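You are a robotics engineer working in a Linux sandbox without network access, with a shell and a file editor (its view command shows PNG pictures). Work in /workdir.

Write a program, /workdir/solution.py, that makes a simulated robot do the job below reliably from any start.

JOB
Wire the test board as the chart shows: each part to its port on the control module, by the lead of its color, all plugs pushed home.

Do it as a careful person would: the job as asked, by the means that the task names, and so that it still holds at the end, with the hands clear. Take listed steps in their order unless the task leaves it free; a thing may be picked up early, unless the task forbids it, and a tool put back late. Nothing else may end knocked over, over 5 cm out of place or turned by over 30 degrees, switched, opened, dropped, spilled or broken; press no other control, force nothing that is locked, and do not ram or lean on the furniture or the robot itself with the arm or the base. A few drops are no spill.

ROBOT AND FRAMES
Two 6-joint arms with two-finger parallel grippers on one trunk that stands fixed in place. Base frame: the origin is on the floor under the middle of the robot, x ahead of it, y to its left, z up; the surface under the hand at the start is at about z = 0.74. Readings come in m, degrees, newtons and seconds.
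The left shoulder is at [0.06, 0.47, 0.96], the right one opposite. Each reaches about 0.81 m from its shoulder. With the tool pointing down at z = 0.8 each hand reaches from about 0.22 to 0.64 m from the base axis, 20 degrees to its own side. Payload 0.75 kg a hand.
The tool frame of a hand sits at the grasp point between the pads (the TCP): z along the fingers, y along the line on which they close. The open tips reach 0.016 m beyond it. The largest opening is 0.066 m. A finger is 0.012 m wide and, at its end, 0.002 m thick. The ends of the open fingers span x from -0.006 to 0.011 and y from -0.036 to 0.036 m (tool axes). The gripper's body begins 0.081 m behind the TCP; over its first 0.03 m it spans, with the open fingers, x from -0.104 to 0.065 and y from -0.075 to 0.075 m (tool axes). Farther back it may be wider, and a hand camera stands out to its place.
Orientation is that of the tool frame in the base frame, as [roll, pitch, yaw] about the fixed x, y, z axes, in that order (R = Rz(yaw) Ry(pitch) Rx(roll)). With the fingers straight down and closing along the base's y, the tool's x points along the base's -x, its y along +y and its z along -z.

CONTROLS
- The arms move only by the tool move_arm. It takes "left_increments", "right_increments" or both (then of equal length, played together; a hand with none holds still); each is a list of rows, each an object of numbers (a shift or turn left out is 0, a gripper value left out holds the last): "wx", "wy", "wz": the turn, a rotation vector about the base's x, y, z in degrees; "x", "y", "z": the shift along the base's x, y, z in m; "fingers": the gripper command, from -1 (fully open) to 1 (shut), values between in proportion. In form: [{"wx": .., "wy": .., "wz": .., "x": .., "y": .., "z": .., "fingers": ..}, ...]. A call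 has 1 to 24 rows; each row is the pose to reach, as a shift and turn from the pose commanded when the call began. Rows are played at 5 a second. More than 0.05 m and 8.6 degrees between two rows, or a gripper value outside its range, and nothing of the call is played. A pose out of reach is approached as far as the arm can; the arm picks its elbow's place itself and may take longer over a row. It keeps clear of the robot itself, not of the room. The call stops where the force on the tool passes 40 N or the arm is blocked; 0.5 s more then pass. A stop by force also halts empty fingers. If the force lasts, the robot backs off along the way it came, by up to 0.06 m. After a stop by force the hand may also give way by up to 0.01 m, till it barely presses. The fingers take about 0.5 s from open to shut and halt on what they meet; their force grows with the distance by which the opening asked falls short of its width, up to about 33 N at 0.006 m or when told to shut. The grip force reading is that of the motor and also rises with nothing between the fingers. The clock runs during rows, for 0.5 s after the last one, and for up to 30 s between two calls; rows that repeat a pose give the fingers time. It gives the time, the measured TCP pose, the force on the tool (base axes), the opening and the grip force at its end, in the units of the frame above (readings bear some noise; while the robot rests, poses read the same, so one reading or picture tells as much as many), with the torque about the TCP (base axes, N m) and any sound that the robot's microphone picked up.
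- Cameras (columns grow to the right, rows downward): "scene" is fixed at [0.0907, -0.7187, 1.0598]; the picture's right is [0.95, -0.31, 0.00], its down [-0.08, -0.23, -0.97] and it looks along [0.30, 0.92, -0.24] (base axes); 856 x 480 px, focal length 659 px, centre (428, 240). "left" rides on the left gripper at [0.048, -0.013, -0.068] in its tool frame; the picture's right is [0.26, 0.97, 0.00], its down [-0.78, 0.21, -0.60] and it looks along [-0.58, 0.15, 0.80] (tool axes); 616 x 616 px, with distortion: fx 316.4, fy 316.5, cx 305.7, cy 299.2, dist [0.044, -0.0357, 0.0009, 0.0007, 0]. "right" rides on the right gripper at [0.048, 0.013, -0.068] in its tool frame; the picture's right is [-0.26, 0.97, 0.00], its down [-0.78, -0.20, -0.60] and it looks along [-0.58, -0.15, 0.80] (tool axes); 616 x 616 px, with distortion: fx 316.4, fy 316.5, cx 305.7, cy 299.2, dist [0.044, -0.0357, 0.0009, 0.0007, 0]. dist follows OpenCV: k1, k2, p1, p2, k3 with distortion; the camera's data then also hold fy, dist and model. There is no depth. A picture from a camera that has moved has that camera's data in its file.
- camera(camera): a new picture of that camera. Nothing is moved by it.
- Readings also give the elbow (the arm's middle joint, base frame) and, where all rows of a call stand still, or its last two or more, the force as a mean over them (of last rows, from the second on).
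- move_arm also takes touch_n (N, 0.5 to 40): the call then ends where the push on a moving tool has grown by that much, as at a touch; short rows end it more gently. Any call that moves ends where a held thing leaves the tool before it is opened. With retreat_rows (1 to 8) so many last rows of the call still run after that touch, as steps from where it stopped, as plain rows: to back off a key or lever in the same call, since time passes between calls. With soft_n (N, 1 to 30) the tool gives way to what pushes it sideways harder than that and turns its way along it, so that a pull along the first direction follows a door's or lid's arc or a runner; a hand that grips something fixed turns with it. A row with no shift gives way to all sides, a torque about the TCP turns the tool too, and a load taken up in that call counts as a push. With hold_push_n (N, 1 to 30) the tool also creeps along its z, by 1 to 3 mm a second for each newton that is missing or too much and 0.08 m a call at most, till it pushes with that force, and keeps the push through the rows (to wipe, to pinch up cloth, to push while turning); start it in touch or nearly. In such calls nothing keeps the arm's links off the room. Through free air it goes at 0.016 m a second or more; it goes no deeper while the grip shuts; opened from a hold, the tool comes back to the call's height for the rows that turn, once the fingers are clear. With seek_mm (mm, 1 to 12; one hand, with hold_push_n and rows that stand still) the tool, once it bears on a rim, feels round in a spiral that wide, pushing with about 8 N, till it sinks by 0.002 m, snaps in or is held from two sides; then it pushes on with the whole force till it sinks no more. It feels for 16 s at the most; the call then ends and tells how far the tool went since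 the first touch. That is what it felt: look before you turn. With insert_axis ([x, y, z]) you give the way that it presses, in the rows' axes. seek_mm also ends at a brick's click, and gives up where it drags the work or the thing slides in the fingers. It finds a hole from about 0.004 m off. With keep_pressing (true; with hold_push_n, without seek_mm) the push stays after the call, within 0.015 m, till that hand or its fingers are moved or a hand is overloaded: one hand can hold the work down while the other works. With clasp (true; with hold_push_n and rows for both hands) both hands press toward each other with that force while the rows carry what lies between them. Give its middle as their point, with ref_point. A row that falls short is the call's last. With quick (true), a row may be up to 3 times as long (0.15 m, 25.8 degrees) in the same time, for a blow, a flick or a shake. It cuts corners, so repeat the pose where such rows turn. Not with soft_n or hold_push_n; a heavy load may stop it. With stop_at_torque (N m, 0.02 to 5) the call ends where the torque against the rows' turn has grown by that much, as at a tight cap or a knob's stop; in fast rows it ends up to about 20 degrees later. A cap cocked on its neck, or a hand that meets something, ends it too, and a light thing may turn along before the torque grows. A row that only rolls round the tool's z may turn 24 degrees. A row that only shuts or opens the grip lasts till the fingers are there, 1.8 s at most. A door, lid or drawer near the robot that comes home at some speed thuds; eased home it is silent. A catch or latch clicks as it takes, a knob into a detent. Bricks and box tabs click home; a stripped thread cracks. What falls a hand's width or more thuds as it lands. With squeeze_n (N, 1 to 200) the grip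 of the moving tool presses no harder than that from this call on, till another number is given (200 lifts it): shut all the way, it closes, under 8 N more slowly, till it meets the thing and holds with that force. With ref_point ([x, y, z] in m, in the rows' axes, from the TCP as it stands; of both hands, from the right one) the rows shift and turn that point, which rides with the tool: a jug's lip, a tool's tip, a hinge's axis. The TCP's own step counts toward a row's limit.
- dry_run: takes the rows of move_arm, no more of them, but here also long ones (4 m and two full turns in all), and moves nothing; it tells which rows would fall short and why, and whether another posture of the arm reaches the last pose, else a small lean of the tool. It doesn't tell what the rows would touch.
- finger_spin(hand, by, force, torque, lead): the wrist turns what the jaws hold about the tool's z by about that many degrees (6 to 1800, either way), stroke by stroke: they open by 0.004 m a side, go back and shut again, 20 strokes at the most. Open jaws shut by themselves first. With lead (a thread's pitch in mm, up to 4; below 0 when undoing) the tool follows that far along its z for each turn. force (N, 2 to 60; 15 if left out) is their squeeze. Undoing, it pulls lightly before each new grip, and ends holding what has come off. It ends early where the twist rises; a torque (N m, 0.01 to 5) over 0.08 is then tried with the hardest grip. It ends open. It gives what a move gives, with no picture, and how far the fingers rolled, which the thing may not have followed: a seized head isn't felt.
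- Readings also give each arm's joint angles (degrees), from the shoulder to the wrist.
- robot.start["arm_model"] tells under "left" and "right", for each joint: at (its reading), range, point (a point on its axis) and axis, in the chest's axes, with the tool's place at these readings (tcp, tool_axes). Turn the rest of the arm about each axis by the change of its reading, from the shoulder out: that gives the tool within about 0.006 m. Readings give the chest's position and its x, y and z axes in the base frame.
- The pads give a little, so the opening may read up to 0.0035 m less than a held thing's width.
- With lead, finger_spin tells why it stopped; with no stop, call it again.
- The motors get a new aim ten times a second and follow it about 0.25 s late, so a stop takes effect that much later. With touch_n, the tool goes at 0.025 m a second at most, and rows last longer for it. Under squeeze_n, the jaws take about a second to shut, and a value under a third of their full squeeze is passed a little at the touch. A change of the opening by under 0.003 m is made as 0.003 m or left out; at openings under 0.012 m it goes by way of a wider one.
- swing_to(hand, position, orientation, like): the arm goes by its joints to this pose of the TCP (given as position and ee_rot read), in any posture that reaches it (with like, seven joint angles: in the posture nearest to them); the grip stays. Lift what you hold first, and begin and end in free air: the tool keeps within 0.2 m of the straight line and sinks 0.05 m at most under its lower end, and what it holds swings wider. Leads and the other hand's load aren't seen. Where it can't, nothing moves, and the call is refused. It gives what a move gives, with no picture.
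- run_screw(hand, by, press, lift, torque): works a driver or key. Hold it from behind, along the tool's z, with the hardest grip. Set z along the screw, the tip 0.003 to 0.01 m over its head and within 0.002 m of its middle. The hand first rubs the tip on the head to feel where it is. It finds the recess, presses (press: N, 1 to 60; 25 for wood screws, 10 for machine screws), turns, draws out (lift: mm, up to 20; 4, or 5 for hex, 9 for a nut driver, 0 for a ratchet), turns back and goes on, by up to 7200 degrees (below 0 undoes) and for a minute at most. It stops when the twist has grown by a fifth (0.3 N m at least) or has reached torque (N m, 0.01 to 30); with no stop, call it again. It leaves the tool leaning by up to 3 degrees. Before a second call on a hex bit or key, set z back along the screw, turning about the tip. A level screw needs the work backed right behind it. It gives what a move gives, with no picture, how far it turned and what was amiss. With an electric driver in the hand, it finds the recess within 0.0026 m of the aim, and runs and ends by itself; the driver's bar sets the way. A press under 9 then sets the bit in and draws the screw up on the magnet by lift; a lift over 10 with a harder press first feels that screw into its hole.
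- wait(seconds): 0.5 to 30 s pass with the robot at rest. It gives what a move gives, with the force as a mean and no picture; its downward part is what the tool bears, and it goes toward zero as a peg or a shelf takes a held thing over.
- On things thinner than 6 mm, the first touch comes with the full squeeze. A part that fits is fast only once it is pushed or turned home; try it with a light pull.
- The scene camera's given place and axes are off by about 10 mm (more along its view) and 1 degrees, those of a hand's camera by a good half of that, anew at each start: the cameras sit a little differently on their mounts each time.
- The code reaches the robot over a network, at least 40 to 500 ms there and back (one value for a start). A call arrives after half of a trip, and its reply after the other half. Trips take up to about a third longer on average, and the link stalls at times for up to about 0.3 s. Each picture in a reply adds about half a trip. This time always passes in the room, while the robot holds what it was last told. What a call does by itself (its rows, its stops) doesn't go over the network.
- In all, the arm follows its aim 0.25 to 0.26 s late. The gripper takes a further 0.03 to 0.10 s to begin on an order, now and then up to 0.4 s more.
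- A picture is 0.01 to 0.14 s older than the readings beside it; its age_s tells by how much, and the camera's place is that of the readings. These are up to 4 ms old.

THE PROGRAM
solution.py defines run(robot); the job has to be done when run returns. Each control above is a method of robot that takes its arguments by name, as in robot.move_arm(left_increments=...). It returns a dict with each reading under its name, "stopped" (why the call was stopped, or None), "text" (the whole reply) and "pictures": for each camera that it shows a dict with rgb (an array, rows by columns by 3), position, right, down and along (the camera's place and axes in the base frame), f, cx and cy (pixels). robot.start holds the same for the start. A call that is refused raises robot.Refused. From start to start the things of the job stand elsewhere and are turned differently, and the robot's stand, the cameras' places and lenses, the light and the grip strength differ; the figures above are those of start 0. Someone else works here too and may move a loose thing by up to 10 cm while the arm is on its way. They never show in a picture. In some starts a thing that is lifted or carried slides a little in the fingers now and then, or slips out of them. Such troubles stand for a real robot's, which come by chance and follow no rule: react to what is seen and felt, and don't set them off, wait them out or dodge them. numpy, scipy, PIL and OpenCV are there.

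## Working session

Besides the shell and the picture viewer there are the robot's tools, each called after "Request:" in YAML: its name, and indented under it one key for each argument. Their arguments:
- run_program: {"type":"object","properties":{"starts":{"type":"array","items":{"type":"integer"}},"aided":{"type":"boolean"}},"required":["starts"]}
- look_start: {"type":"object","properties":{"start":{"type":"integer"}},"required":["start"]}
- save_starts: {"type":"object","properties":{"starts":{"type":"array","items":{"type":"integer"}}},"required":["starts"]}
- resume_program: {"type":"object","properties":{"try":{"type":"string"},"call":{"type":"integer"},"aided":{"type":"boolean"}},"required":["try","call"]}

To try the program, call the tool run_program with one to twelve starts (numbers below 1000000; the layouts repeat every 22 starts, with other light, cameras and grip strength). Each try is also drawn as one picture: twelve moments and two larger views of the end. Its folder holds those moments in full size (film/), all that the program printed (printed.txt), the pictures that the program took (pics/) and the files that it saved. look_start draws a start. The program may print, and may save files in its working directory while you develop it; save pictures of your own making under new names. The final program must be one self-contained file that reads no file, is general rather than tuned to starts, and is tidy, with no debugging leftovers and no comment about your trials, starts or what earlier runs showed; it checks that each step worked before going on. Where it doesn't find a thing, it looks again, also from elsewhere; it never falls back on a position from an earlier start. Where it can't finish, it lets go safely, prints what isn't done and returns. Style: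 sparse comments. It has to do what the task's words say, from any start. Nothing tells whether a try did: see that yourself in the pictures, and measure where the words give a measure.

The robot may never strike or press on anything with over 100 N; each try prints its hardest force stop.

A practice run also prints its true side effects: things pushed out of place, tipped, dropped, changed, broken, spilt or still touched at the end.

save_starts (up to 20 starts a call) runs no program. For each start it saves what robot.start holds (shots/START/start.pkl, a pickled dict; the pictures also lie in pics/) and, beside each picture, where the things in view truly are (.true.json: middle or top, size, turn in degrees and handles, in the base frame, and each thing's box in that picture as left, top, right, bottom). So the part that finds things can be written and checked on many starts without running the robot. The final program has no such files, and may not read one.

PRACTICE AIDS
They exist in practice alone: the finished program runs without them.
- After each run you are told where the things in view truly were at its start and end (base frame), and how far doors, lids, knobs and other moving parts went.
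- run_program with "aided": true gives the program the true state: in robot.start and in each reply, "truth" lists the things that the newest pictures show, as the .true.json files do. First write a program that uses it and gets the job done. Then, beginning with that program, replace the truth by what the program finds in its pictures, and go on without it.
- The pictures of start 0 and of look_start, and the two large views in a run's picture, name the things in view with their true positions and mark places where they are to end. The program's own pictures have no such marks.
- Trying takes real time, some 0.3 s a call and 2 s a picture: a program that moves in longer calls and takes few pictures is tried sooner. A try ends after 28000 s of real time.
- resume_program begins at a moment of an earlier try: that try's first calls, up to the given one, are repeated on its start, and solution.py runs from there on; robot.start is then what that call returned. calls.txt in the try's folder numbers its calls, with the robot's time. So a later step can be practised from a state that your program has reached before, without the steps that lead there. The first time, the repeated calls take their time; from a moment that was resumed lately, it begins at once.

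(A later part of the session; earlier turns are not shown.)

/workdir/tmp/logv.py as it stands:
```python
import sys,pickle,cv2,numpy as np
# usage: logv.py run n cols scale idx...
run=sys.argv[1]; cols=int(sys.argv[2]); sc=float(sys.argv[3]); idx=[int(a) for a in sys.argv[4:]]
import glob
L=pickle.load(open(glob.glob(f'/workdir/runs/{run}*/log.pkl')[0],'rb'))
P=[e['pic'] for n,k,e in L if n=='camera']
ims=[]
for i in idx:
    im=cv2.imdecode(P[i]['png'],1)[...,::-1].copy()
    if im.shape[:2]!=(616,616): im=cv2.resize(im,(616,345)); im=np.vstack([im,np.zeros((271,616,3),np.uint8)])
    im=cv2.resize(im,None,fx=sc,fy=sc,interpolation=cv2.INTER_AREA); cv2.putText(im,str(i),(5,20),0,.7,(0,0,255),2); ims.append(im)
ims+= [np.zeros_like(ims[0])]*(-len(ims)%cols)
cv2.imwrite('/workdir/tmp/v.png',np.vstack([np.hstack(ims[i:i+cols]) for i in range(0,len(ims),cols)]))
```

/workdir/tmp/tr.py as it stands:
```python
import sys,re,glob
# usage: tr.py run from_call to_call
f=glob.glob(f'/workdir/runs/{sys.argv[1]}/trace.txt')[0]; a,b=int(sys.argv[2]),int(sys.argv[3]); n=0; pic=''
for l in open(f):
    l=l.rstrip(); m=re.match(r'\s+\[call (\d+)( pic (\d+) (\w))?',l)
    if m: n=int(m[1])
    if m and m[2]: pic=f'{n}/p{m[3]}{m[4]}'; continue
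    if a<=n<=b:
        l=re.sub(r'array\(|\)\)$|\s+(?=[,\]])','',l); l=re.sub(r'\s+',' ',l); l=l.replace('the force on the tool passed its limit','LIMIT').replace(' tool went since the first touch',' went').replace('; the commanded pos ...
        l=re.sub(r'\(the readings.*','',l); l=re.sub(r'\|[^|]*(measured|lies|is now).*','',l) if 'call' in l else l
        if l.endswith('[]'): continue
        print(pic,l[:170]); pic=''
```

Request:
run_program:
  starts: [0,8,13]
  aided: true

```text
start 0: the program ran to its end; ended at 1740 s after 858 calls; force stops 2, the hardest at 61 N; side effects: none; picture: runs/015_start0/film.png
truly, at the start (base frame, m): yellow lead middle [0.215, 0.031, 0.743]; yellow plug middle [0.212, 0.237, 0.748], turned 1.0 degrees; yellow plug middle [0.217, -0.175, 0.748], turned -179.0 degrees; red lead middle [0.318, 0.19, 0.743]; red plug middle [0.332, 0.396, 0.748], turned -3.0 degrees; red plug middle [0.308, -0.015, 0.748], turned 176.0 degrees; white lead middle [0.384, 0.036, 0.743]; white plug middle [0.42, 0.238, 0.748], turned -19.0 degrees; white plug middle [0.388, -0.168, 0.748], turned -176.0 degrees; blue lead middle [0.349, 0.033, 0.743]; blue plug middle [0.373, 0.237, 0.748], turned 0.0 degrees; blue plug middle [0.33, -0.172, 0.748], turned 179.0 degrees; green lead middle [0.407, 0.114, 0.743]; green plug middle [0.386, 0.319, 0.748], turned 6.0 degrees; green plug middle [0.428, -0.091, 0.748], turned -174.0 degrees; thumb nut middle [0.51, 0.591, 0.864], turned -90.0 degrees
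truly, at the end (base frame, m): yellow lead middle [0.321, -0.046, 0.752]; yellow plug middle [0.491, 0.04, 0.78], turned -90.0 degrees; yellow plug middle [0.265, -0.196, 0.75], turned -111.0 degrees; red lead middle [0.394, 0.236, 0.765]; red plug middle [0.491, 0.345, 0.78], turned -90.0 degrees; red plug middle [0.491, 0.12, 0.779], turned -91.0 degrees; white lead middle [0.411, -0.033, 0.757]; white plug middle [0.491, 0.08, 0.779], turned -90.0 degrees; white plug middle [0.491, -0.155, 0.78], turned -90.0 degrees; blue lead middle [0.382, 0.234, 0.759]; blue plug middle [0.491, 0.265, 0.78], turned -92.0 degrees; blue plug middle [0.491, 0.2, 0.78], turned -90.0 degrees; green lead middle [0.416, 0.047, 0.757]; green plug middle [0.491, 0.16, 0.78], turned -91.0 degrees; green plug middle [0.491, -0.09, 0.78], turned -91.0 degrees; thumb nut middle [0.51, 0.591, 0.864], turned -90.0 degrees
Not done: yellow to door switch
FAILED green port 2 the fingers did not get down to the plug ; FAILED white port 4 the plug was not made out in the fingers ; FAILED white port 4 the plug was not where it had been seen ; FAILED blue port 1 the plug was not made out in the fingers ; FAILED red heater the plug was not made out in the fingers ; FAILED yellow door switch the fingers did not close on the plug alone ; FAILED yellow door switch the fingers did not close on the plug alone ; FAILED yellow door switch the fingers did not close on the plug alone ; FAILED yellow door switch the plug was not where it had been seen ; FAILE

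start 8: the program ran to its end; ended at 1270 s after 749 calls; force stops 0; side effects: none; picture: runs/015_start8/film.png
truly, at the start (base frame, m): yellow lead middle [0.277, 0.068, 0.743]; yellow plug middle [0.262, 0.274, 0.748], turned 4.0 degrees; yellow plug middle [0.292, -0.137, 0.748], turned -176.0 degrees; red lead middle [0.404, 0.159, 0.743]; red plug middle [0.412, 0.364, 0.748], turned -2.0 degrees; red plug middle [0.396, -0.047, 0.748], turned 178.0 degrees; white lead middle [0.361, 0.021, 0.743]; white plug middle [0.37, 0.226, 0.748], turned -2.0 degrees; white plug middle [0.352, -0.185, 0.748], turned 178.0 degrees; blue lead middle [0.492, 0.1, 0.743]; blue plug middle [0.494, 0.306, 0.748], turned 0.0 degrees; blue plug middle [0.491, -0.106, 0.748], turned 180.0 degrees; green lead middle [0.462, -0.001, 0.743]; green plug middle [0.458, 0.205, 0.748], turned 1.0 degrees; green plug middle [0.467, -0.207, 0.748], turned -179.0 degrees; scaled impeller middle [0.545, 0.45, 0.752], turned -70.0 degrees
truly, at the end (base frame, m): yellow lead middle [0.432, -0.056, 0.761]; yellow plug middle [0.54, -0.011, 0.78], turned -87.0 degrees; yellow plug middle [0.54, -0.076, 0.78], turned -87.0 degrees; red lead middle [0.445, 0.185, 0.761]; red plug middle [0.541, 0.295, 0.78], turned -90.0 degrees; red plug middle [0.541, 0.07, 0.779], turned -90.0 degrees; white lead middle [0.449, -0.095, 0.761]; white plug middle [0.54, 0.031, 0.78], turned -93.0 degrees; white plug middle [0.54, -0.204, 0.78], turned -92.0 degrees; blue lead middle [0.448, 0.142, 0.759]; blue plug middle [0.541, 0.215, 0.78], turned -89.0 degrees; blue plug middle [0.541, 0.149, 0.78], turned -88.0 degrees; green lead middle [0.452, -0.012, 0.757]; green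 plug middle [0.54, 0.11, 0.779], turned -89.0 degrees; green plug middle [0.54, -0.14, 0.78], turned -92.0 degrees; thumb nut middle [0.56, 0.541, 0.864], turned -90.0 degrees
All ten plugs are home.
FAILED white port 4 the plug was not made out in the fingers ; FAILED white port 4 the plug was not made out in the fingers ; FAILED white port 4 the plug was not made out in the fingers ; FAILED white port 4 the plug was not made out in the fingers ; FAILED white port 4 the plug was not made out in the fingers

start 13: the program ran to its end; ended at 689 s after 411 calls; force stops 4, the hardest at 49 N; side effects: none; picture: runs/015_start13/film.png
truly, at the start (base frame, m): yellow lead middle [0.298, -0.086, 0.743]; yellow plug middle [0.312, 0.117, 0.748], turned 6.0 degrees; yellow plug middle [0.265, -0.288, 0.748], turned 175.0 degrees; red lead middle [0.252, -0.016, 0.744]; red plug middle [0.219, 0.188, 0.748], turned 10.0 degrees; red plug middle [0.292, -0.218, 0.748], turned -166.0 degrees; white lead middle [0.295, 0.056, 0.744]; white plug middle [0.278, 0.261, 0.748], turned 4.0 degrees; white plug middle [0.308, -0.15, 0.748], turned 180.0 degrees; blue lead middle [0.352, 0.021, 0.743]; blue plug middle [0.324, 0.225, 0.748], turned 8.0 degrees; blue plug middle [0.373, -0.184, 0.748], turned -176.0 degrees; green lead middle [0.406, -0.065, 0.743]; green plug middle [0.433, 0.139, 0.748], turned -7.0 degrees; green plug middle [0.379, -0.269, 0.748], turned 171.0 degrees; thumb nut middle [0.51, 0.491, 0.864], turned -90.0 degrees
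truly, at the end (base frame, m): yellow lead middle [0.431, -0.02, 0.779]; yellow plug middle [0.43, -0.1, 0.75], turned -166.0 degrees; yellow plug middle [0.488, -0.125, 0.78], turned -90.0 degrees; red lead middle [0.394, 0.137, 0.764]; red plug middle [0.491, 0.245, 0.78], turned -90.0 degrees; red plug middle [0.491, 0.02, 0.78], turned -90.0 degrees; white lead middle [0.398, -0.14, 0.759]; white plug middle [0.49, -0.02, 0.78], turned -89.0 degrees; white plug middle [0.491, -0.255, 0.78], turned -91.0 degrees; blue lead middle [0.382, 0.134, 0.759]; blue plug middle [0.491, 0.165, 0.78], turned -91.0 degrees; blue plug middle [0.491, 0.1, 0.78], turned -89.0 degrees; green lead middle [0.401, -0.067, 0.758]; green plug middle [0.491, 0.06, 0.78], turned -89.0 degrees; green plug middle [0.491, -0.19, 0.78], turned -91.0 degrees; thumb nut middle [0.51, 0.491, 0.864], turned -90.0 degrees
All ten plugs are home.
FAILED red port 3 the plug was not made out in the fingers ; FAILED red port 3 the plug was not made out in the fingers ; FAILED red port 3 the plug was not where it had been seen ; FAILED red port 3 the plug was not where it had been seen
```

```bash
cd /workdir; python3 tmp/tr.py 015_start13 0 130
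```

```text
 mount left 1.0 [-0.3 0.1 0.5 0.4 0.8 4.]
7/p2l dead band left [0.04, 0.79, 0.4, 0.16, 0.27, 0.14] [0.07, 0.12, 0.14, 0.16, 0.09, 0.08]
 mount right 0.93 [ 0.1 -0.3 -0.1 -2.3 0.7 -9.1]
23/p5r dead band right [0.11, 0.91, 0.52, 0.06, 0.3, 0.22] [0.05, 0.09, 0.21, 0.05, 0.15, 0.14]
 board [489.1 18.8 772.3 0.] [-0.6 0.2 0.5 -0.6 0.3 -2.6 -0.2 -0.3 1.2 2.8 -0.3 3.5]
35/p6l  look ('left', 0.3, 0.3) {'blue': ['(313 217 742 | r-0 p0 h98)'], 'yellow': ['(301 108 742 | r0 p0 h96)'], 'white': ['(267 253 742 | r1 p0 h94)']}
37/p7l  look ('left', 0.43, 0.3) {}
39/p8l  look ('left', 0.36, 0.12) {'blue': ['(313 221 741 | r3 p1 h99)'], 'yellow': ['(302 111 743 | r-1 p-1 h96)'], 'green': ['(422 134 740 | r-2 p-2 h83)'], 'white': ['(268 25
42/p9r  look ('right', 0.3, -0.1) {'red': ['(280 -216 741 | r-2 p0 h-76)'], 'blue': ['(362 -181 741 | r1 p-0 h-85)'], 'yellow': ['(254 -287 741 | r-0 p-1 h-95)', '(301 113 742 |
44/p10r  look ('right', 0.42, -0.14) {}
46/p11r  look ('right', 0.34, -0.02) {'red': ['(285 -217 741 | r-1 p0 h-75)']}
48/p12r  look ('right', 0.36, -0.27) {'red': ['(283 -211 748 | r-10 p7 h-75)']}
50/p13r  look ('right', 0.23, -0.15) {'red': ['(285 -215 741 | r1 p0 h-75)']}
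53/p14l  look ('left', 0.23, 0.15) {'red': ['(212 184 741 | r-0 p-2 h100)']}
  checkpoint 53
56/p15r  look ('right', 0.36, -0.27) {'green': ['(373 -263 742 | r0 p-1 h-99)']}
  take green (373 -263 742 | r0 p-1 h-99) right 20 0 for wash motor
58/p16r  refit 0.95 True (374 -265 741 | r-1 p-1 h-99) [ 1. -2.2 -0.5]
  place [((None, 0.03, 0), np.float64(0.0)), ((None, 0.03, 0), np.float64(0.0))]
60/p17r  refit 0.84 True (374 -265 742 | r-1 p-1 h-99) [0.1 0. 0.2]
  miss [2.3 1.8 1.] [-3.7, -3.3, 2.7]
  miss [-0.7 -0.3 1.1] [5.0, 5.0, -4.2]
  grip 0.0168
65/p18r  in hand (0.67, [(49, 79), (16, 21), (8, 9)], [-0.1, -0.3, -0., -1., 0., 0.1]
  pad [-14.5 -0. 0.5]
  ease 8.0
  pad [-14.5 -0. 0.5]
  ease 8.0
67/p19r  in hand (0.78, [(61, 80), (18, 21), (8, 11)], [ 0.1, -3.3, -0.3, 0.1, -0.1, 0.3]
  board (132, 0.8, (20, 30)) plug [ 0.2 -2.8 -0.8 -36.3 2.5 -2.7]
  pad [-14.6 0. 1.]
  ease 8.0
69/p20r  in hand (0.52, [(30, 80), (21, 21), (7, 11)], [-0., -4.6, 0.1, 0.1, -0., 1.9]
  board (164, 0.85, (17, 17)) plug [ -0.1 -4.2 0.5 -27.2 0.5 3.4]
71/p21r  in hand (0.82, [(63, 80), (21, 21), (8, 11)], [ 0.1, 4.1, -0., -0.1, -0., -2.1]
  board (165, 0.75, (16, 30)) plug [ -0.2 4.2 0. -21.5 -1. -3.1]
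  press 5 [ 3.5 0.1 -1.4] [-0.6 0. 0.3] [-10.1, -4.7, 1.7] 46.4
  press 6 [ 4.8 -0. -1.3] [-0.1 -0.3 0.3] [5.9, 7.3, -7.3] 46.3
  press 11 [ 7.1 0.2 -1.] [-0.6 -0.1 0.4] [-6.2, 2.6, -7.5] 46.8
  [call 76] heard: snap
  press 16 [11.4 0.3 -1.3] [-0.3 -0.5 0.5] [-3.0, 7.5, -7.3] 47.1
 SEATED green wash motor 131
80/p22r  check wash motor (0.98, 100, [-0.5, -0.8, 0.9, 0.2, 0.2, -0.5]
  checkpoint 80
83/p23l  look ('left', 0.47, 0.2) {'green': ['(427 128 741 | r1 p0 h69)']}
  take green (427 128 741 | r1 p0 h69) left 20 0 for port 2
85/p24l  refit 0.97 True (430 132 739 | r2 p-0 h70) [ 2.9 3.4 -2.1]
  place [((None, 0.03, 0), np.float64(0.0)), ((None, 0.03, 0), np.float64(0.0))]
87/p25l  refit 0.93 True (430 131 740 | r1 p0 h70) [ 0.2 -0.2 0.4]
  miss [ 0.8 -2.2 3.9] [-0.4, 0.8, 1.8]
  miss [-0.3 1. 0.2] [-0.8, 0.4, 0.6]
  grip 0.0168
92/p26l  in hand (0.75, [(56, 80), (18, 21), (10, 11)], [ 0.1, 1.2, 0.2, -2.1, -0., 1.5]
  pad [-13.4 0. -1.2]
  ease 8.0
  pad [-13.4 0. -1.2]
  ease 8.0
94/p27l  in hand (0.79, [(57, 80), (21, 21), (10, 11)], [ 0., -0.2, 0.4, 0., 0.2, -0.1]
  board (157, 0.77, (20, 30)) plug [ -0.4 0. 0.3 -37.7 -4.3 3.4]
  pad [-13.5 -0. -1.]
  ease 8.0
96/p28l  in hand (0.78, [(56, 80), (21, 21), (10, 11)], [ 0.1, -0.2, 0., 0.1, 0., 0.]
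  board (170, 0.78, (20, 30)) plug [ -0.1 0.1 0.1 -27.9 -1. -0.1]
98/p29l  in hand (0.79, [(58, 80), (21, 21), (10, 11)], [ 0.1, -0.2, 0., 0., 0., 0.]
  board (163, 0.75, (17, 17)) plug [ 0.3 -0.1 -0.3 -18.9 0.7 -0.1]
  press 5 [ 2.5 -0.2 -0.2] [ 0.2 0.1 -0.1] [-10.7, 8.0, 1.4] 60.2
  press 6 [ 4.7 0.4 -0.3] [ 0.1 -0.5 -0.8] [-4.5, 0.2, -2.9] 60.0
  press 11 [ 7.2 0.1 -0.6] [ 0.5 -0.3 -0.1] [-19.1, 7.6, 1.3] 60.8
  [call 103] heard: snap
  press 16 [11. 0.1 -0.3] [ 0.2 -0.1 0.] [-22.3, 10.0, 2.1] 61.2
 SEATED green port 2 172
107/p30l  check port 2 (0.99, 101, [ 0.4, -1.2, 0.2, -0., 0., -0.4]
  checkpoint 107
109/p31l  look ('left', 0.3, 0.3) {'blue': ['(318 218 742 | r0 p0 h99)']}
  take blue (318 218 742 | r0 p0 h99) left 20 0 for inlet valve
111/p32l  refit 0.88 True (321 221 743 | r0 p-0 h99) [3. 2.8 1.4]
  place [((None, 0.03, 0), np.float64(0.0)), ((None, 0.03, 0), np.float64(0.0))]
113/p33l  refit 0.85 True (321 221 743 | r1 p0 h99) [-0.1 0.3 -0.4]
  miss [-0.3 -2.8 1.2] [-2.4, 2.6, 2.4]
  miss [-1.4 0.8 -0.2] [2.9, -4.3, -3.4]
  grip 0.0168
118/p34l  in hand (0.7, [(47, 80), (21, 21), (10, 11)], [ 0.2, 0.3, -0., -1.8, -0., 1.1]
  pad [-13.7 0. -0.7]
  ease 8.0
  pad [-13.7 0. -0.7]
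  ease 8.0
120/p35l  in hand (0.7, [(55, 80), (21, 21), (2, 11)], [ 0.1, -2.4, -0.1, 0.4, -0.1, 0.9]
  board (106, 0.81, (30, 30)) plug [ -0.1 -2. -0.5 -37.5 -2.7 0.6]
  pad [-14.1 0.1 -1.1]
  ease 8.0
122/p36l  in hand (0.7, [(55, 80), (21, 21), (2, 11)], [ 0.2, 0.1, -0.1, -0., -0., -0.]
  board (120, 0.82, (29, 29)) plug [ 0.3 0.2 0.1 -27.4 0.5 0.4]
124/p37l  in hand (0.63, [(41, 80), (21, 21), (9, 11)], [-0., 1.9, 0.2, -0.3, 0.1, -0.8]
  board (150, 0.88, (16, 16)) plug [ -0.3 2. 0.1 -20.3 -0.8 1.3]
  press 5 [2.5 0.2 0.3] [0.3 0.1 0.4] [-8.7, 3.0, 2.6] 47.6
  press 6 [ 5. -0.4 0.3] [ 0.2 -0.2 -0.1] [-8.2, 2.2, -0.4] 47.8
  press 11 [ 8. -0.4 0.2] [ 0.2 -0.1 -0.1] [-15.3, 4.7, 1.0] 48.1
  [call 129] heard: snap
  press 16 [10.4 -0.5 -0.1] [ 0.5 -0. -0.2] [-23.9, 5.5, 2.2] 48.5
 SEATED blue inlet valve 212
```

View /workdir/runs/015_start13/film.png

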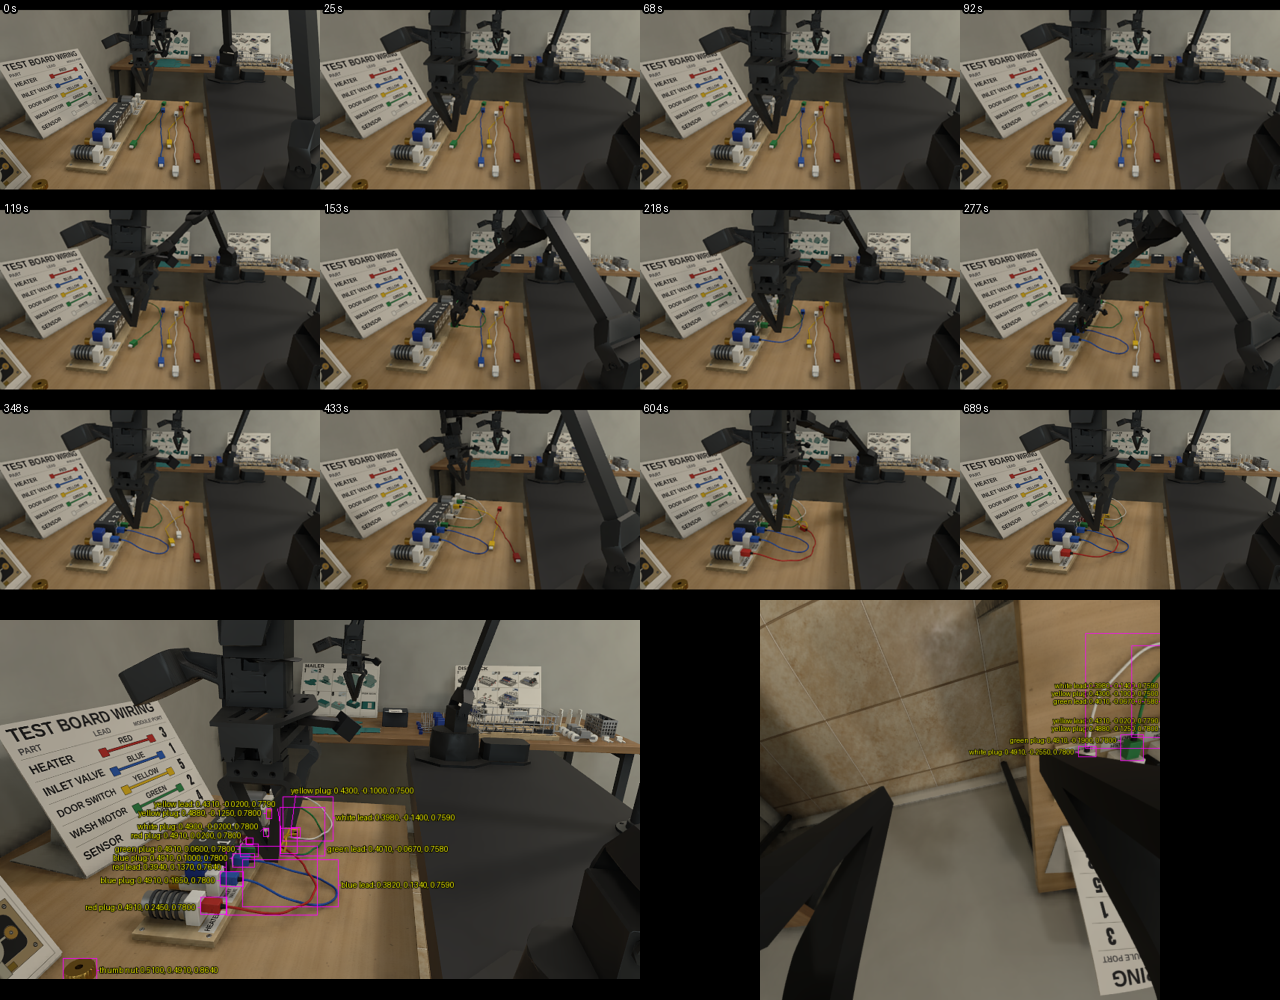

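```bash
cd /workdir; ls -la --time-style=full-iso runs/015_start*/ | grep -E "trace|calls|film.png|:$"; python3 tmp/tr.py 015_start13 130 420 | grep -vE "^  (pad|ease|place)|miss" | cut -c1-150
```

```text
runs/015_start0/:
-rw-r--r--  1 agent agent    17696 1970-01-01 00:00:00.000000000 +0000 calls.txt
-rw-r--r--  1 agent agent  1399982 1970-01-01 00:00:00.000000000 +0000 film.png
-rw-r--r--  1 agent agent    52138 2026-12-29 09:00:26.369540424 +0000 trace.txt
runs/015_start13/:
-rw-r--r--  1 agent agent     8220 1970-01-01 00:00:00.000000000 +0000 calls.txt
-rw-r--r--  1 agent agent  1306494 1970-01-01 00:00:00.000000000 +0000 film.png
-rw-r--r--  1 agent agent    24131 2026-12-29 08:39:19.918412719 +0000 trace.txt
runs/015_start8/:
-rw-r--r--  1 agent agent    15323 1970-01-01 00:00:00.000000000 +0000 calls.txt
-rw-r--r--  1 agent agent  1287499 1970-01-01 00:00:00.000000000 +0000 film.png
-rw-r--r--  1 agent agent    43088 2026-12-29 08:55:17.001096910 +0000 trace.txt
133/p38l  check inlet valve (0.77, 79, [ 0.3, 1.2, 1.6, -0.5, 0.4, -0.4]
  checkpoint 133
136/p39r  look ('right', 0.42, -0.14) {'blue': ['(364 -159 741 | r-1 p-0 h-80)']}
  take blue (364 -159 741 | r-1 p-0 h-80) right 15 0 for port 1
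138/p40r  refit 0.92 True (366 -160 742 | r1 p-0 h-80) [ 2.2 -1.1 0.7]
140/p41r  refit 0.87 True (366 -160 742 | r-0 p-0 h-80) [-0. 0. 0.1]
  grip 0.0168
144/p42r  in hand (0.68, [(54, 80), (21, 21), (1, 11)], [-0.2, -1.8, 0.1, -1.2, 0.1, 1.3]
  spot (339 -30 743 | r0 p0 h-80) -2.0
  checkpoint 148
150/p43r  look ('right', 0.34, -0.02) {'blue': ['(341 -30 742 | r0 p-0 h-68)']}
  take blue (341 -30 742 | r0 p-0 h-68) left 20 0 for port 1
153/p44l  refit 0.98 True (341 -25 739 | r0 p1 h-68) [ 0.1 4.2 -3.3]
155/p45l  refit 0.91 True (341 -25 740 | r-1 p1 h-68) [-0. 0. 0.4]
  grip 0.0168
159/p46l  in hand (0.74, [(53, 80), (21, 21), (8, 10)], [ 0.1, 1., -0.4, 2.2, -0., 1.1]
161/p47l  in hand (0.73, [(51, 80), (21, 21), (9, 10)], [ 0., 0.4, 0.1, -0.5, -0., 0.3]
  board (139, 0.71, (20, 30)) plug [ -0.1 0.7 -0.3 -35.9 -2.1 1.1]
163/p48l  in hand (0.49, [(26, 80), (21, 21), (8, 12)], [ 0.1, -6., -0.1, -0.1, -0.1, 3.2]
  board (147, 0.74, (16, 16)) plug [ -0.1 -5.9 -0.2 -27.8 -2.6 3.1]
165/p49l  in hand (0.7, [(54, 80), (21, 21), (3, 11)], [-0.1, 4.9, 0., 0.1, 0.1, -2.9]
  board (141, 0.59, (19, 25)) plug [ 0.3 5.3 -0. -22. 1.8 -3.2]
  press 5 [ 1.3 -0.3 2.3] [0.2 0.3 0.1] [-12.9, 7.5, 3.2] 54.1
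  press 6 [3.4 0.6 1.1] [ 0.1 0.1 -0.4] [-9.4, 5.5, -1.4] 54.2
  press 11 [6.7 0.7 0.7] [ 0.1 -0.1 -0.1] [-13.2, 4.4, -2.2] 54.6
  [call 170] heard: snap
  press 16 [11.1 0.7 0.7] [ 0.1 -0.4 -0.3] [-18.3, 3.8, -3.1] 55.0
 SEATED blue port 1 282
174/p50l  check port 1 (0.9, 92, [-0.4, 2., -0.3, -0., 0.3, -0.2]
  checkpoint 174
177/p51r  look ('right', 0.3, -0.1) {'white': ['(301 -145 743 | r0 p-0 h-85)']}
  take white (301 -145 743 | r0 p-0 h-85) right 20 0 for sensor
179/p52r  refit 0.88 True (302 -145 743 | r-1 p0 h-86) [1.8 0. 0.3]
181/p53r  refit 0.77 True (303 -145 743 | r2 p0 h-85) [ 0.5 0. -0.2]
  grip 0.0168
185/p54r  in hand (0.69, [(49, 79), (21, 21), (5, 9)], [-0.1, -0.8, -0.3, -0.9, -0., 2.1]
187/p55r  in hand (0.76, [(61, 79), (21, 21), (0, 8)], [-0., 0.3, -0.1, -0.1, 0.1, -0.]
  board (81, 0.84, (20, 30)) plug [ 0.6 0.6 0. -37.7 0.9 -1.6]
189/p56r  in hand (0.64, [(42, 80), (21, 21), (8, 10)], [-0.2, -3.3, 0.2, -0., 0.2, 1.6]
  board (90, 0.97, (18, 18)) plug [ -0.7 -3.1 0.5 -25.7 0.9 1.3]
191/p57r  in hand (0.63, [(42, 80), (21, 21), (7, 10)], [-0.2, -0.7, 0., -0.1, 0., 0.4]
  board (81, 0.89, (14, 18)) plug [ -0.4 -0.8 -0.2 -21. -0.4 0.1]
  press 5 [ 1. -1.2 -0.7] [-0. 0.6 -0.] [-15.0, -4.6, 2.6] 41.5
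  press 6 [ 0.9 -0.9 -0.8] [-0.1 0.6 -0.1] [-1.7, 4.4, -5.5] 41.6
  press 6 [ 0.9 -0.3 -0.2] [0.2 0.1 0.4] [-2.2, 5.1, -5.9] 41.3
  press 6 [5.5 1.1 2.7] [ 0.5 -0.5 0.2] [4.7, 6.0, -6.9] 41.3
  press 11 [7.9 1.2 2.4] [ 0.3 -0.3 0.2] [-7.0, 4.3, -1.8] 41.8
  [call 198] heard: snap
  press 16 [11.3 1.2 1.7] [ 0.1 -0.3 0.4] [-14.8, 2.1, -2.4] 42.3
 SEATED white sensor 332
202/p58r  check sensor (0.76, 78, [ 0., 1.4, 0.4, 0.4, 0.3, -0.3]
  checkpoint 202
205/p59l  look ('left', 0.3, 0.3) {}
207/p60l  look ('left', 0.23, 0.35) {}
209/p61l  look ('left', 0.23, 0.15) {'white': ['(278 45 741 | r-2 p0 h98)']}
  take white (278 45 741 | r-2 p0 h98) right 40 0 for port 4
212/p62r  refit 0.82 True (281 43 742 | r2 p0 h97) [ 2.4 -1.4 1.2]
214/p63r  refit 0.73 True (281 43 743 | r2 p-1 h98) [ 0.2 -0.6 1.1]
  grip 0.0168
218/p64r  in hand (0.74, [(51, 76), (21, 21), (0, 0)], [-0., -0.2, -0.1, -1.5, -0., 0.]
221/p65r  in hand (0.77, [(54, 76), (21, 21), (0, 0)], [ 0.2, 0., 0.2, -0.2, 0., 0.]
  board (217, 0.88, (0, 0)) plug [ 0.7 0.5 0. -37. 1.6 2.4]
223/p66r  in hand (0.8, [(57, 76), (21, 21), (0, 0)], [ 0.3, -0.1, 0.2, 0., 0.1, 0.1]
  board (213, 0.88, (0, 0)) plug [ -0.1 0.1 0.4 -26.7 0.1 -0.6]
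225/p67r  in hand (0.78, [(55, 76), (21, 21), (0, 0)], [ 0.1, 0.2, 0., -0.4, 0.1, -0.]
  board (205, 0.83, (0, 0)) plug [ 0.2 0.2 0.2 -20.7 -0. 0.2]
  press 5 [ 0.3 2.3 -1.] [ 0.6 -0.1 -0.4] [-10.7, -2.5, 4.8] 64.1
  press 6 [ 2.8 0.9 -0.4] [ 0.4 -0.3 0.] [-0.3, 10.2, -4.1] 64.0
  press 11 [ 6. 0.7 -0.5] [ 0.2 -0.4 -0.] [-4.7, 9.1, -3.7] 64.4
  [call 230] heard: snap
  press 16 [ 9. 0.9 -0.6] [ 0.3 -0.4 0.] [-12.0, 7.0, -2.5] 64.7
 SEATED white port 4 385
234/p68r  check port 4 (0.83, 84, [ 0.3, -0.8, -0.1, -0.6, 0.3, -0.]
  checkpoint 234
236/p69r  look ('right', 0.36, -0.27) {}
238/p70r  look ('right', 0.23, -0.15) {'yellow': ['(260 -286 742 | r0 p0 h-95)']}
  take yellow (260 -286 742 | r0 p0 h-95) right 20 0 for door switch
240/p71r  refit 0.89 True (260 -284 744 | r0 p-0 h-96) [0.4 1.5 2.2]
242/p72r  refit 0.93 True (260 -285 744 | r-1 p-1 h-96) [-0.2 -0.3 -0.1]
  grip 0.0168
246/p73r  in hand (0.73, [(51, 79), (21, 21), (8, 9)], [-0.1, -0.6, -0., -0.1, -0.1, 1.1]
248/p74r  in hand (0.76, [(62, 79), (21, 21), (0, 9)], [-0.1, -0.6, -0.1, 0.4, -0., -0.1]
  board (156, 0.86, (20, 30)) plug [ 0.1 -0.5 -0.2 -37.6 -0.3 -3.2]
250/p75r  in hand (0.55, [(33, 80), (21, 21), (7, 10)], [-0., -2.7, -0.3, 0., -0.2, 1.4]
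  board (176, 0.88, (18, 18)) plug [ 0. -2.4 -0. -25.1 -0.7 1.5]
252/p76r  in hand (0.75, [(62, 80), (21, 21), (0, 9)], [-0., 2.5, 0.1, 0.1, 0., -1.5]
  board (177, 0.88, (18, 18)) plug [ -0.1 2.3 0.3 -20.7 0.9 -0.5]
  press 5 [1.7 0.7 1.6] [-0.5 0. 0.2] [-14.1, -7.6, 3.2] 52.2
  press 6 [ 5.1 -0.1 1.] [-0.2 -0.4 0.] [0.1, 5.8, -3.2] 52.4
  press 11 [7. 0.2 0.7] [-0.5 0.1 -0.1] [-8.3, 3.5, -4.9] 52.9
  [call 257] heard: snap
  press 16 [10.4 0.3 0.9] [-0.4 -0.2 -0.] [-9.6, 4.8, -7.8] 53.2
 SEATED yellow door switch 427
261/p77r  check door switch (0.86, 88, [-0.4, 1.2, 0.1, -0.3, 0.2, -0.4]
  checkpoint 261
264/p78l  look ('left', 0.36, 0.12) {'yellow': ['(295 120 743 | r91 p-0 h91)']}
  take yellow (295 120 743 | r91 p-0 h91) right 35 0 for port 5
267/p79r  refit 0.96 True (298 120 742 | r1 p0 h89) [ 2.5 -0.6 -1.2]
269/p80r  refit 0.87 True (298 119 742 | r1 p-0 h89) [ 0.1 -0.3 0.2]
  grip 0.0172
274/p81r  in hand (0.82, [(61, 79), (21, 21), (0, 0)], [ 0.1, -0.1, -0.4, 0.4, 0.1, 1.3]
276/p82r  in hand (0.77, [(56, 79), (21, 21), (0, 0)], [-0., 0.1, 0., 0., -0.1, -0.1]
  board (236, 0.87, (13, 13)) plug [ -0. 0.4 -0. -36. -1.1 -0.8]
278/p83r  in hand (0.73, [(52, 79), (21, 21), (0, 0)], [ 0., -0.2, -0.1, 0.2, -0.1, 0.1]
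  board (210, 0.87, (0, 0)) plug [ -0.3 -0.4 -0.1 -24.4 1.9 3.2]
280/p84r  in hand (0.72, [(51, 79), (21, 21), (0, 0)], [ 0., -0.4, 0.1, 0., 0.1, 0.2]
  board (216, 0.86, (12, 12)) plug [ 0.3 -0.3 0.4 -21.2 1.2 -1.3]
  press 5 [2.1 1.7 1.1] [ 0.2 -0. 0.3] [-10.3, -9.0, 2.7] 56.9
  press 6 [3.3 0.8 1.1] [ 0.2 -0.3 0.4] [3.7, 11.6, -6.1] 56.8
  press 11 [5.5 0.9 1.3] [-0.1 -0.1 0.6] [-6.8, 4.7, -6.7] 57.1
  [call 285] heard: snap
  press 16 [9.1 1. 1.2] [ 0.1 -0.1 0.5] [-7.3, 8.4, -7.5] 57.4
 SEATED yellow port 5 473
289/p85r  check port 5 (0.85, 87, [ 0.3, -0.1, 0.2, -0.5, -0.3, -0.3]
  checkpoint 289
292/p86l  look ('left', 0.23, 0.15) {'red': ['(214 180 742 | r0 p-2 h111)']}
  take red (214 180 742 | r0 p-2 h111) left 20 14 for heater
294/p87l  refit 0.98 True (218 181 743 | r-0 p-1 h111) [4.1 1.1 0.2]
296/p88l  refit 0.98 True (218 181 743 | r0 p-0 h111) [ 0.1 -0.2 0.4]
  grip 0.0172
301/p89l  in hand (0.54, [(30, 80), (21, 21), (10, 13)], [ 0.1, -4.6, -0.3, -2.6, -0.3, 2.9]
304/p90l  in hand (0.72, [(53, 80), (21, 21), (9, 14)], [-0.2, -3., 0.3, -0.7, 0.2, -1.]
  board (72, 0.89, (30, 30)) plug [ -0.5 -2.6 0.1 -39.4 -1. -1.1]
306/p91l  in hand (0.75, [(56, 80), (21, 21), (9, 14)], [-0.1, -0.2, 0.2, 0.2, 0.2, -0.2]
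  board (92, 0.96, (30, 30)) plug [ 0. -0. 0.1 -25.6 -1.9 0.6]
308/p92l  in hand (0.74, [(55, 80), (21, 21), (9, 14)], [-0., -0.2, 0., 0.2, 0.1, -0.2]
  board (95, 0.96, (30, 30)) plug [ 0. -0.4 0. -19.9 0.4 -0.8]
  press 5 [2.6 0.2 0.1] [-0.1 -0.1 -0.1] [-9.9, 2.0, 0.8] 43.2
  press 6 [ 4.1 -0.1 0.1] [-0.3 -0.8 -0.6] [-7.3, 0.5, -4.1] 43.1
  press 11 [ 6.5 -0.2 -0.2] [-0.1 -0.2 0.1] [-18.0, 4.6, 1.0] 43.7
  [call 313] heard: snap
  press 16 [10.9 -0.5 0.1] [-0.1 -0.5 -0.3] [-18.8, 1.9, -0.2] 44.1
 SEATED red heater 517
317/p93l  check heater (1.0, 102, [ 0.2, -0.7, 0.1, 0.5, -0.1, -0.3]
  checkpoint 317
320/p94r  look ('right', 0.36, -0.27) {'red': ['(317 -82 741 | r-1 p-1 h-95)']}
  take red (317 -82 741 | r-1 p-1 h-95) left 40 0 for port 3
323/p95l  refit 0.83 True (320 -80 739 | r-0 p1 h-96) [ 3. 1.8 -2.8]
325/p96l  refit 0.69 True (320 -81 739 | r-1 p1 h-97) [-0.3 -0.1 0.3]
  grip 0.0178
330/p97l  in hand (0.56, [(46, 78), (9, 21), (0, 0)], [ 0., 1.3, -0., -0.8, -0.3, 0.2]
332/p98l  in hand (0.46, [(32, 79), (14, 21), (0, 0)], [ 0.1, -2.8, 0., 5., 0., -1.2]
  board (156, 0.97, (1, 1)) plug [ -1.3 -3.2 -4.2 -59.8 -29.7 6.9]
334/p99l  in hand None
  spot (369 60 743 | r0 p0 h-4) 0
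  [call 335] stopped in row 9 (left hand): LIMIT at 40 N 
 FAILED red port 3 the plug was not made out in the fingers
  checkpoint 338
  [call 339] stopped in row 4 (left hand): LIMIT at 46 N 
340/p100l  look ('left', 0.36, 0.12) {'red': ['(387 53 741 | r0 p1 h-15)']}
  take red (387 53 741 | r0 p1 h-15) left 30 0 for port 3
  [call 341] stopped in row 2 (left hand): LIMIT at 49 N 
342/p101l  refit 0.98 True (386 53 741 | r-0 p1 h-15) [-0.5 -0.3 0.1]
344/p102l  refit 0.71 True (387 53 742 | r0 p0 h-15) [0.9 0.3 1.]
  grip 0.0172
349/p103l  in hand None
  spot (354 60 743 | r0 p0 h-17) 0
  [call 350] stopped in row 6 (left hand): LIMIT at 40 N 
 FAILED red port 3 the plug was not made out in the fingers
  checkpoint 353
  [call 354] heard: pop
355/p104l  look ('left', 0.36, 0.12) {'red': ['(382 44 742 | r-1 p0 h-23)']}
  take red (382 44 742 | r-1 p0 h-23) left 35 0 for port 3
357/p105l  refit 0.79 True (382 47 741 | r-0 p0 h-23) [ 0.3 2.6 -1.3]
359/p106l  refit 0.79 True (382 47 741 | r-0 p1 h-24) [0.1 0.1 0.3]
  grip 0.0168
363/p107l  in hand (0.52, [(34, 77), (17, 21), (0, 0)], [-0., 14.9, -0., -0.3, -0.1, -6.8]
  spot (339 15 743 | r0 p0 h-4) 0
  checkpoint 367
370/p108r  look ('right', 0.34, -0.02) {'red': ['(339 3 742 | r-0 p-0 h-41)']}
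  take red (339 3 742 | r-0 p-0 h-41) left 35 0 for port 3
373/p109l  refit 0.72 False (340 6 741 | r-1 p1 h-41) [ 0.2 2.8 -1.8]
 FAILED red port 3 the plug was not where it had been seen
  checkpoint 375
378/p110r  look ('right', 0.34, -0.02) {'red': ['(340 4 742 | r-0 p-1 h-41)']}
  take red (340 4 742 | r-0 p-1 h-41) left 0 0 for port 3
381/p111l  refit 0.65 False (340 5 742 | r0 p1 h-41) [ 0.1 1.7 -0.9]
 FAILED red port 3 the plug was not where it had been seen
  checkpoint 383
386/p112r  look ('right', 0.34, -0.02) {'red': ['(339 3 743 | r89 p-1 h-42)']}
  take red (339 3 743 | r89 p-1 h-42) left 40 0 for port 3
389/p113l  refit 0.76 True (339 6 741 | r-2 p2 h-41) [ 0.3 3.8 -2.4]
391/p114l  refit 0.76 True (340 6 741 | r-0 p1 h-41) [ 0.7 -0.1 0.2]
  grip 0.0168
395/p115l  in hand (0.77, [(55, 78), (21, 21), (0, 0)], [ 0., 1.2, -0.4, -1.5, -0.2, -0.8]
397/p116l  in hand (0.8, [(58, 78), (21, 21), (0, 0)], [ 0., 0.1, -0.2, -0.4, -0.1, 0.2]
  board (125, 0.88, (12, 12)) plug [ -0.1 -0.1 -0.1 -35.2 -3.6 0.9]
399/p117l  in hand (0.81, [(58, 77), (21, 21), (0, 0)], [-0.1, -0.2, -0.2, -0.2, -0.1, 0.1]
  board (121, 0.87, (10, 10)) plug [ -0.3 0.4 -0.2 -29. 0. 0.6]
401/p118l  in hand (0.76, [(53, 77), (21, 21), (0, 0)], [-0., 0., -0., 0.2, 0., -0.1]
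  board (115, 0.83, (0, 0)) plug [ -0. 0.2 -0.5 -19.5 0.6 0.7]
  press 5 [ 2.3 -0.4 1.1] [ 0.5 -0.1 -0.1] [-7.3, 5.2, 1.5] 63.7
  press 6 [ 4. -0.4 1.1] [ 0.3 -0.3 -0.1] [-7.5, 5.8, -0.7] 63.8
  press 11 [ 5.9 -0.6 1.] [ 0.3 -0.5 0.] [-15.4, 7.9, 3.4] 64.1
  [call 406] heard: snap
  press 16 [10.2 -0.6 0.9] [ 0.6 -0.4 -0.3] [-19.7, 8.1, 1.7] 64.5
 SEATED red port 3 685
410/p119l  check port 3 (0.89, 90, [ 0.4, -1.2, -0.1, 0.4, 0., -0.2]
```

```bash
cd /workdir; python3 tmp/logv.py 015_start13 3 0.8 94 95 97 98 99 100 101 103 104
```

```text
(no output)
```

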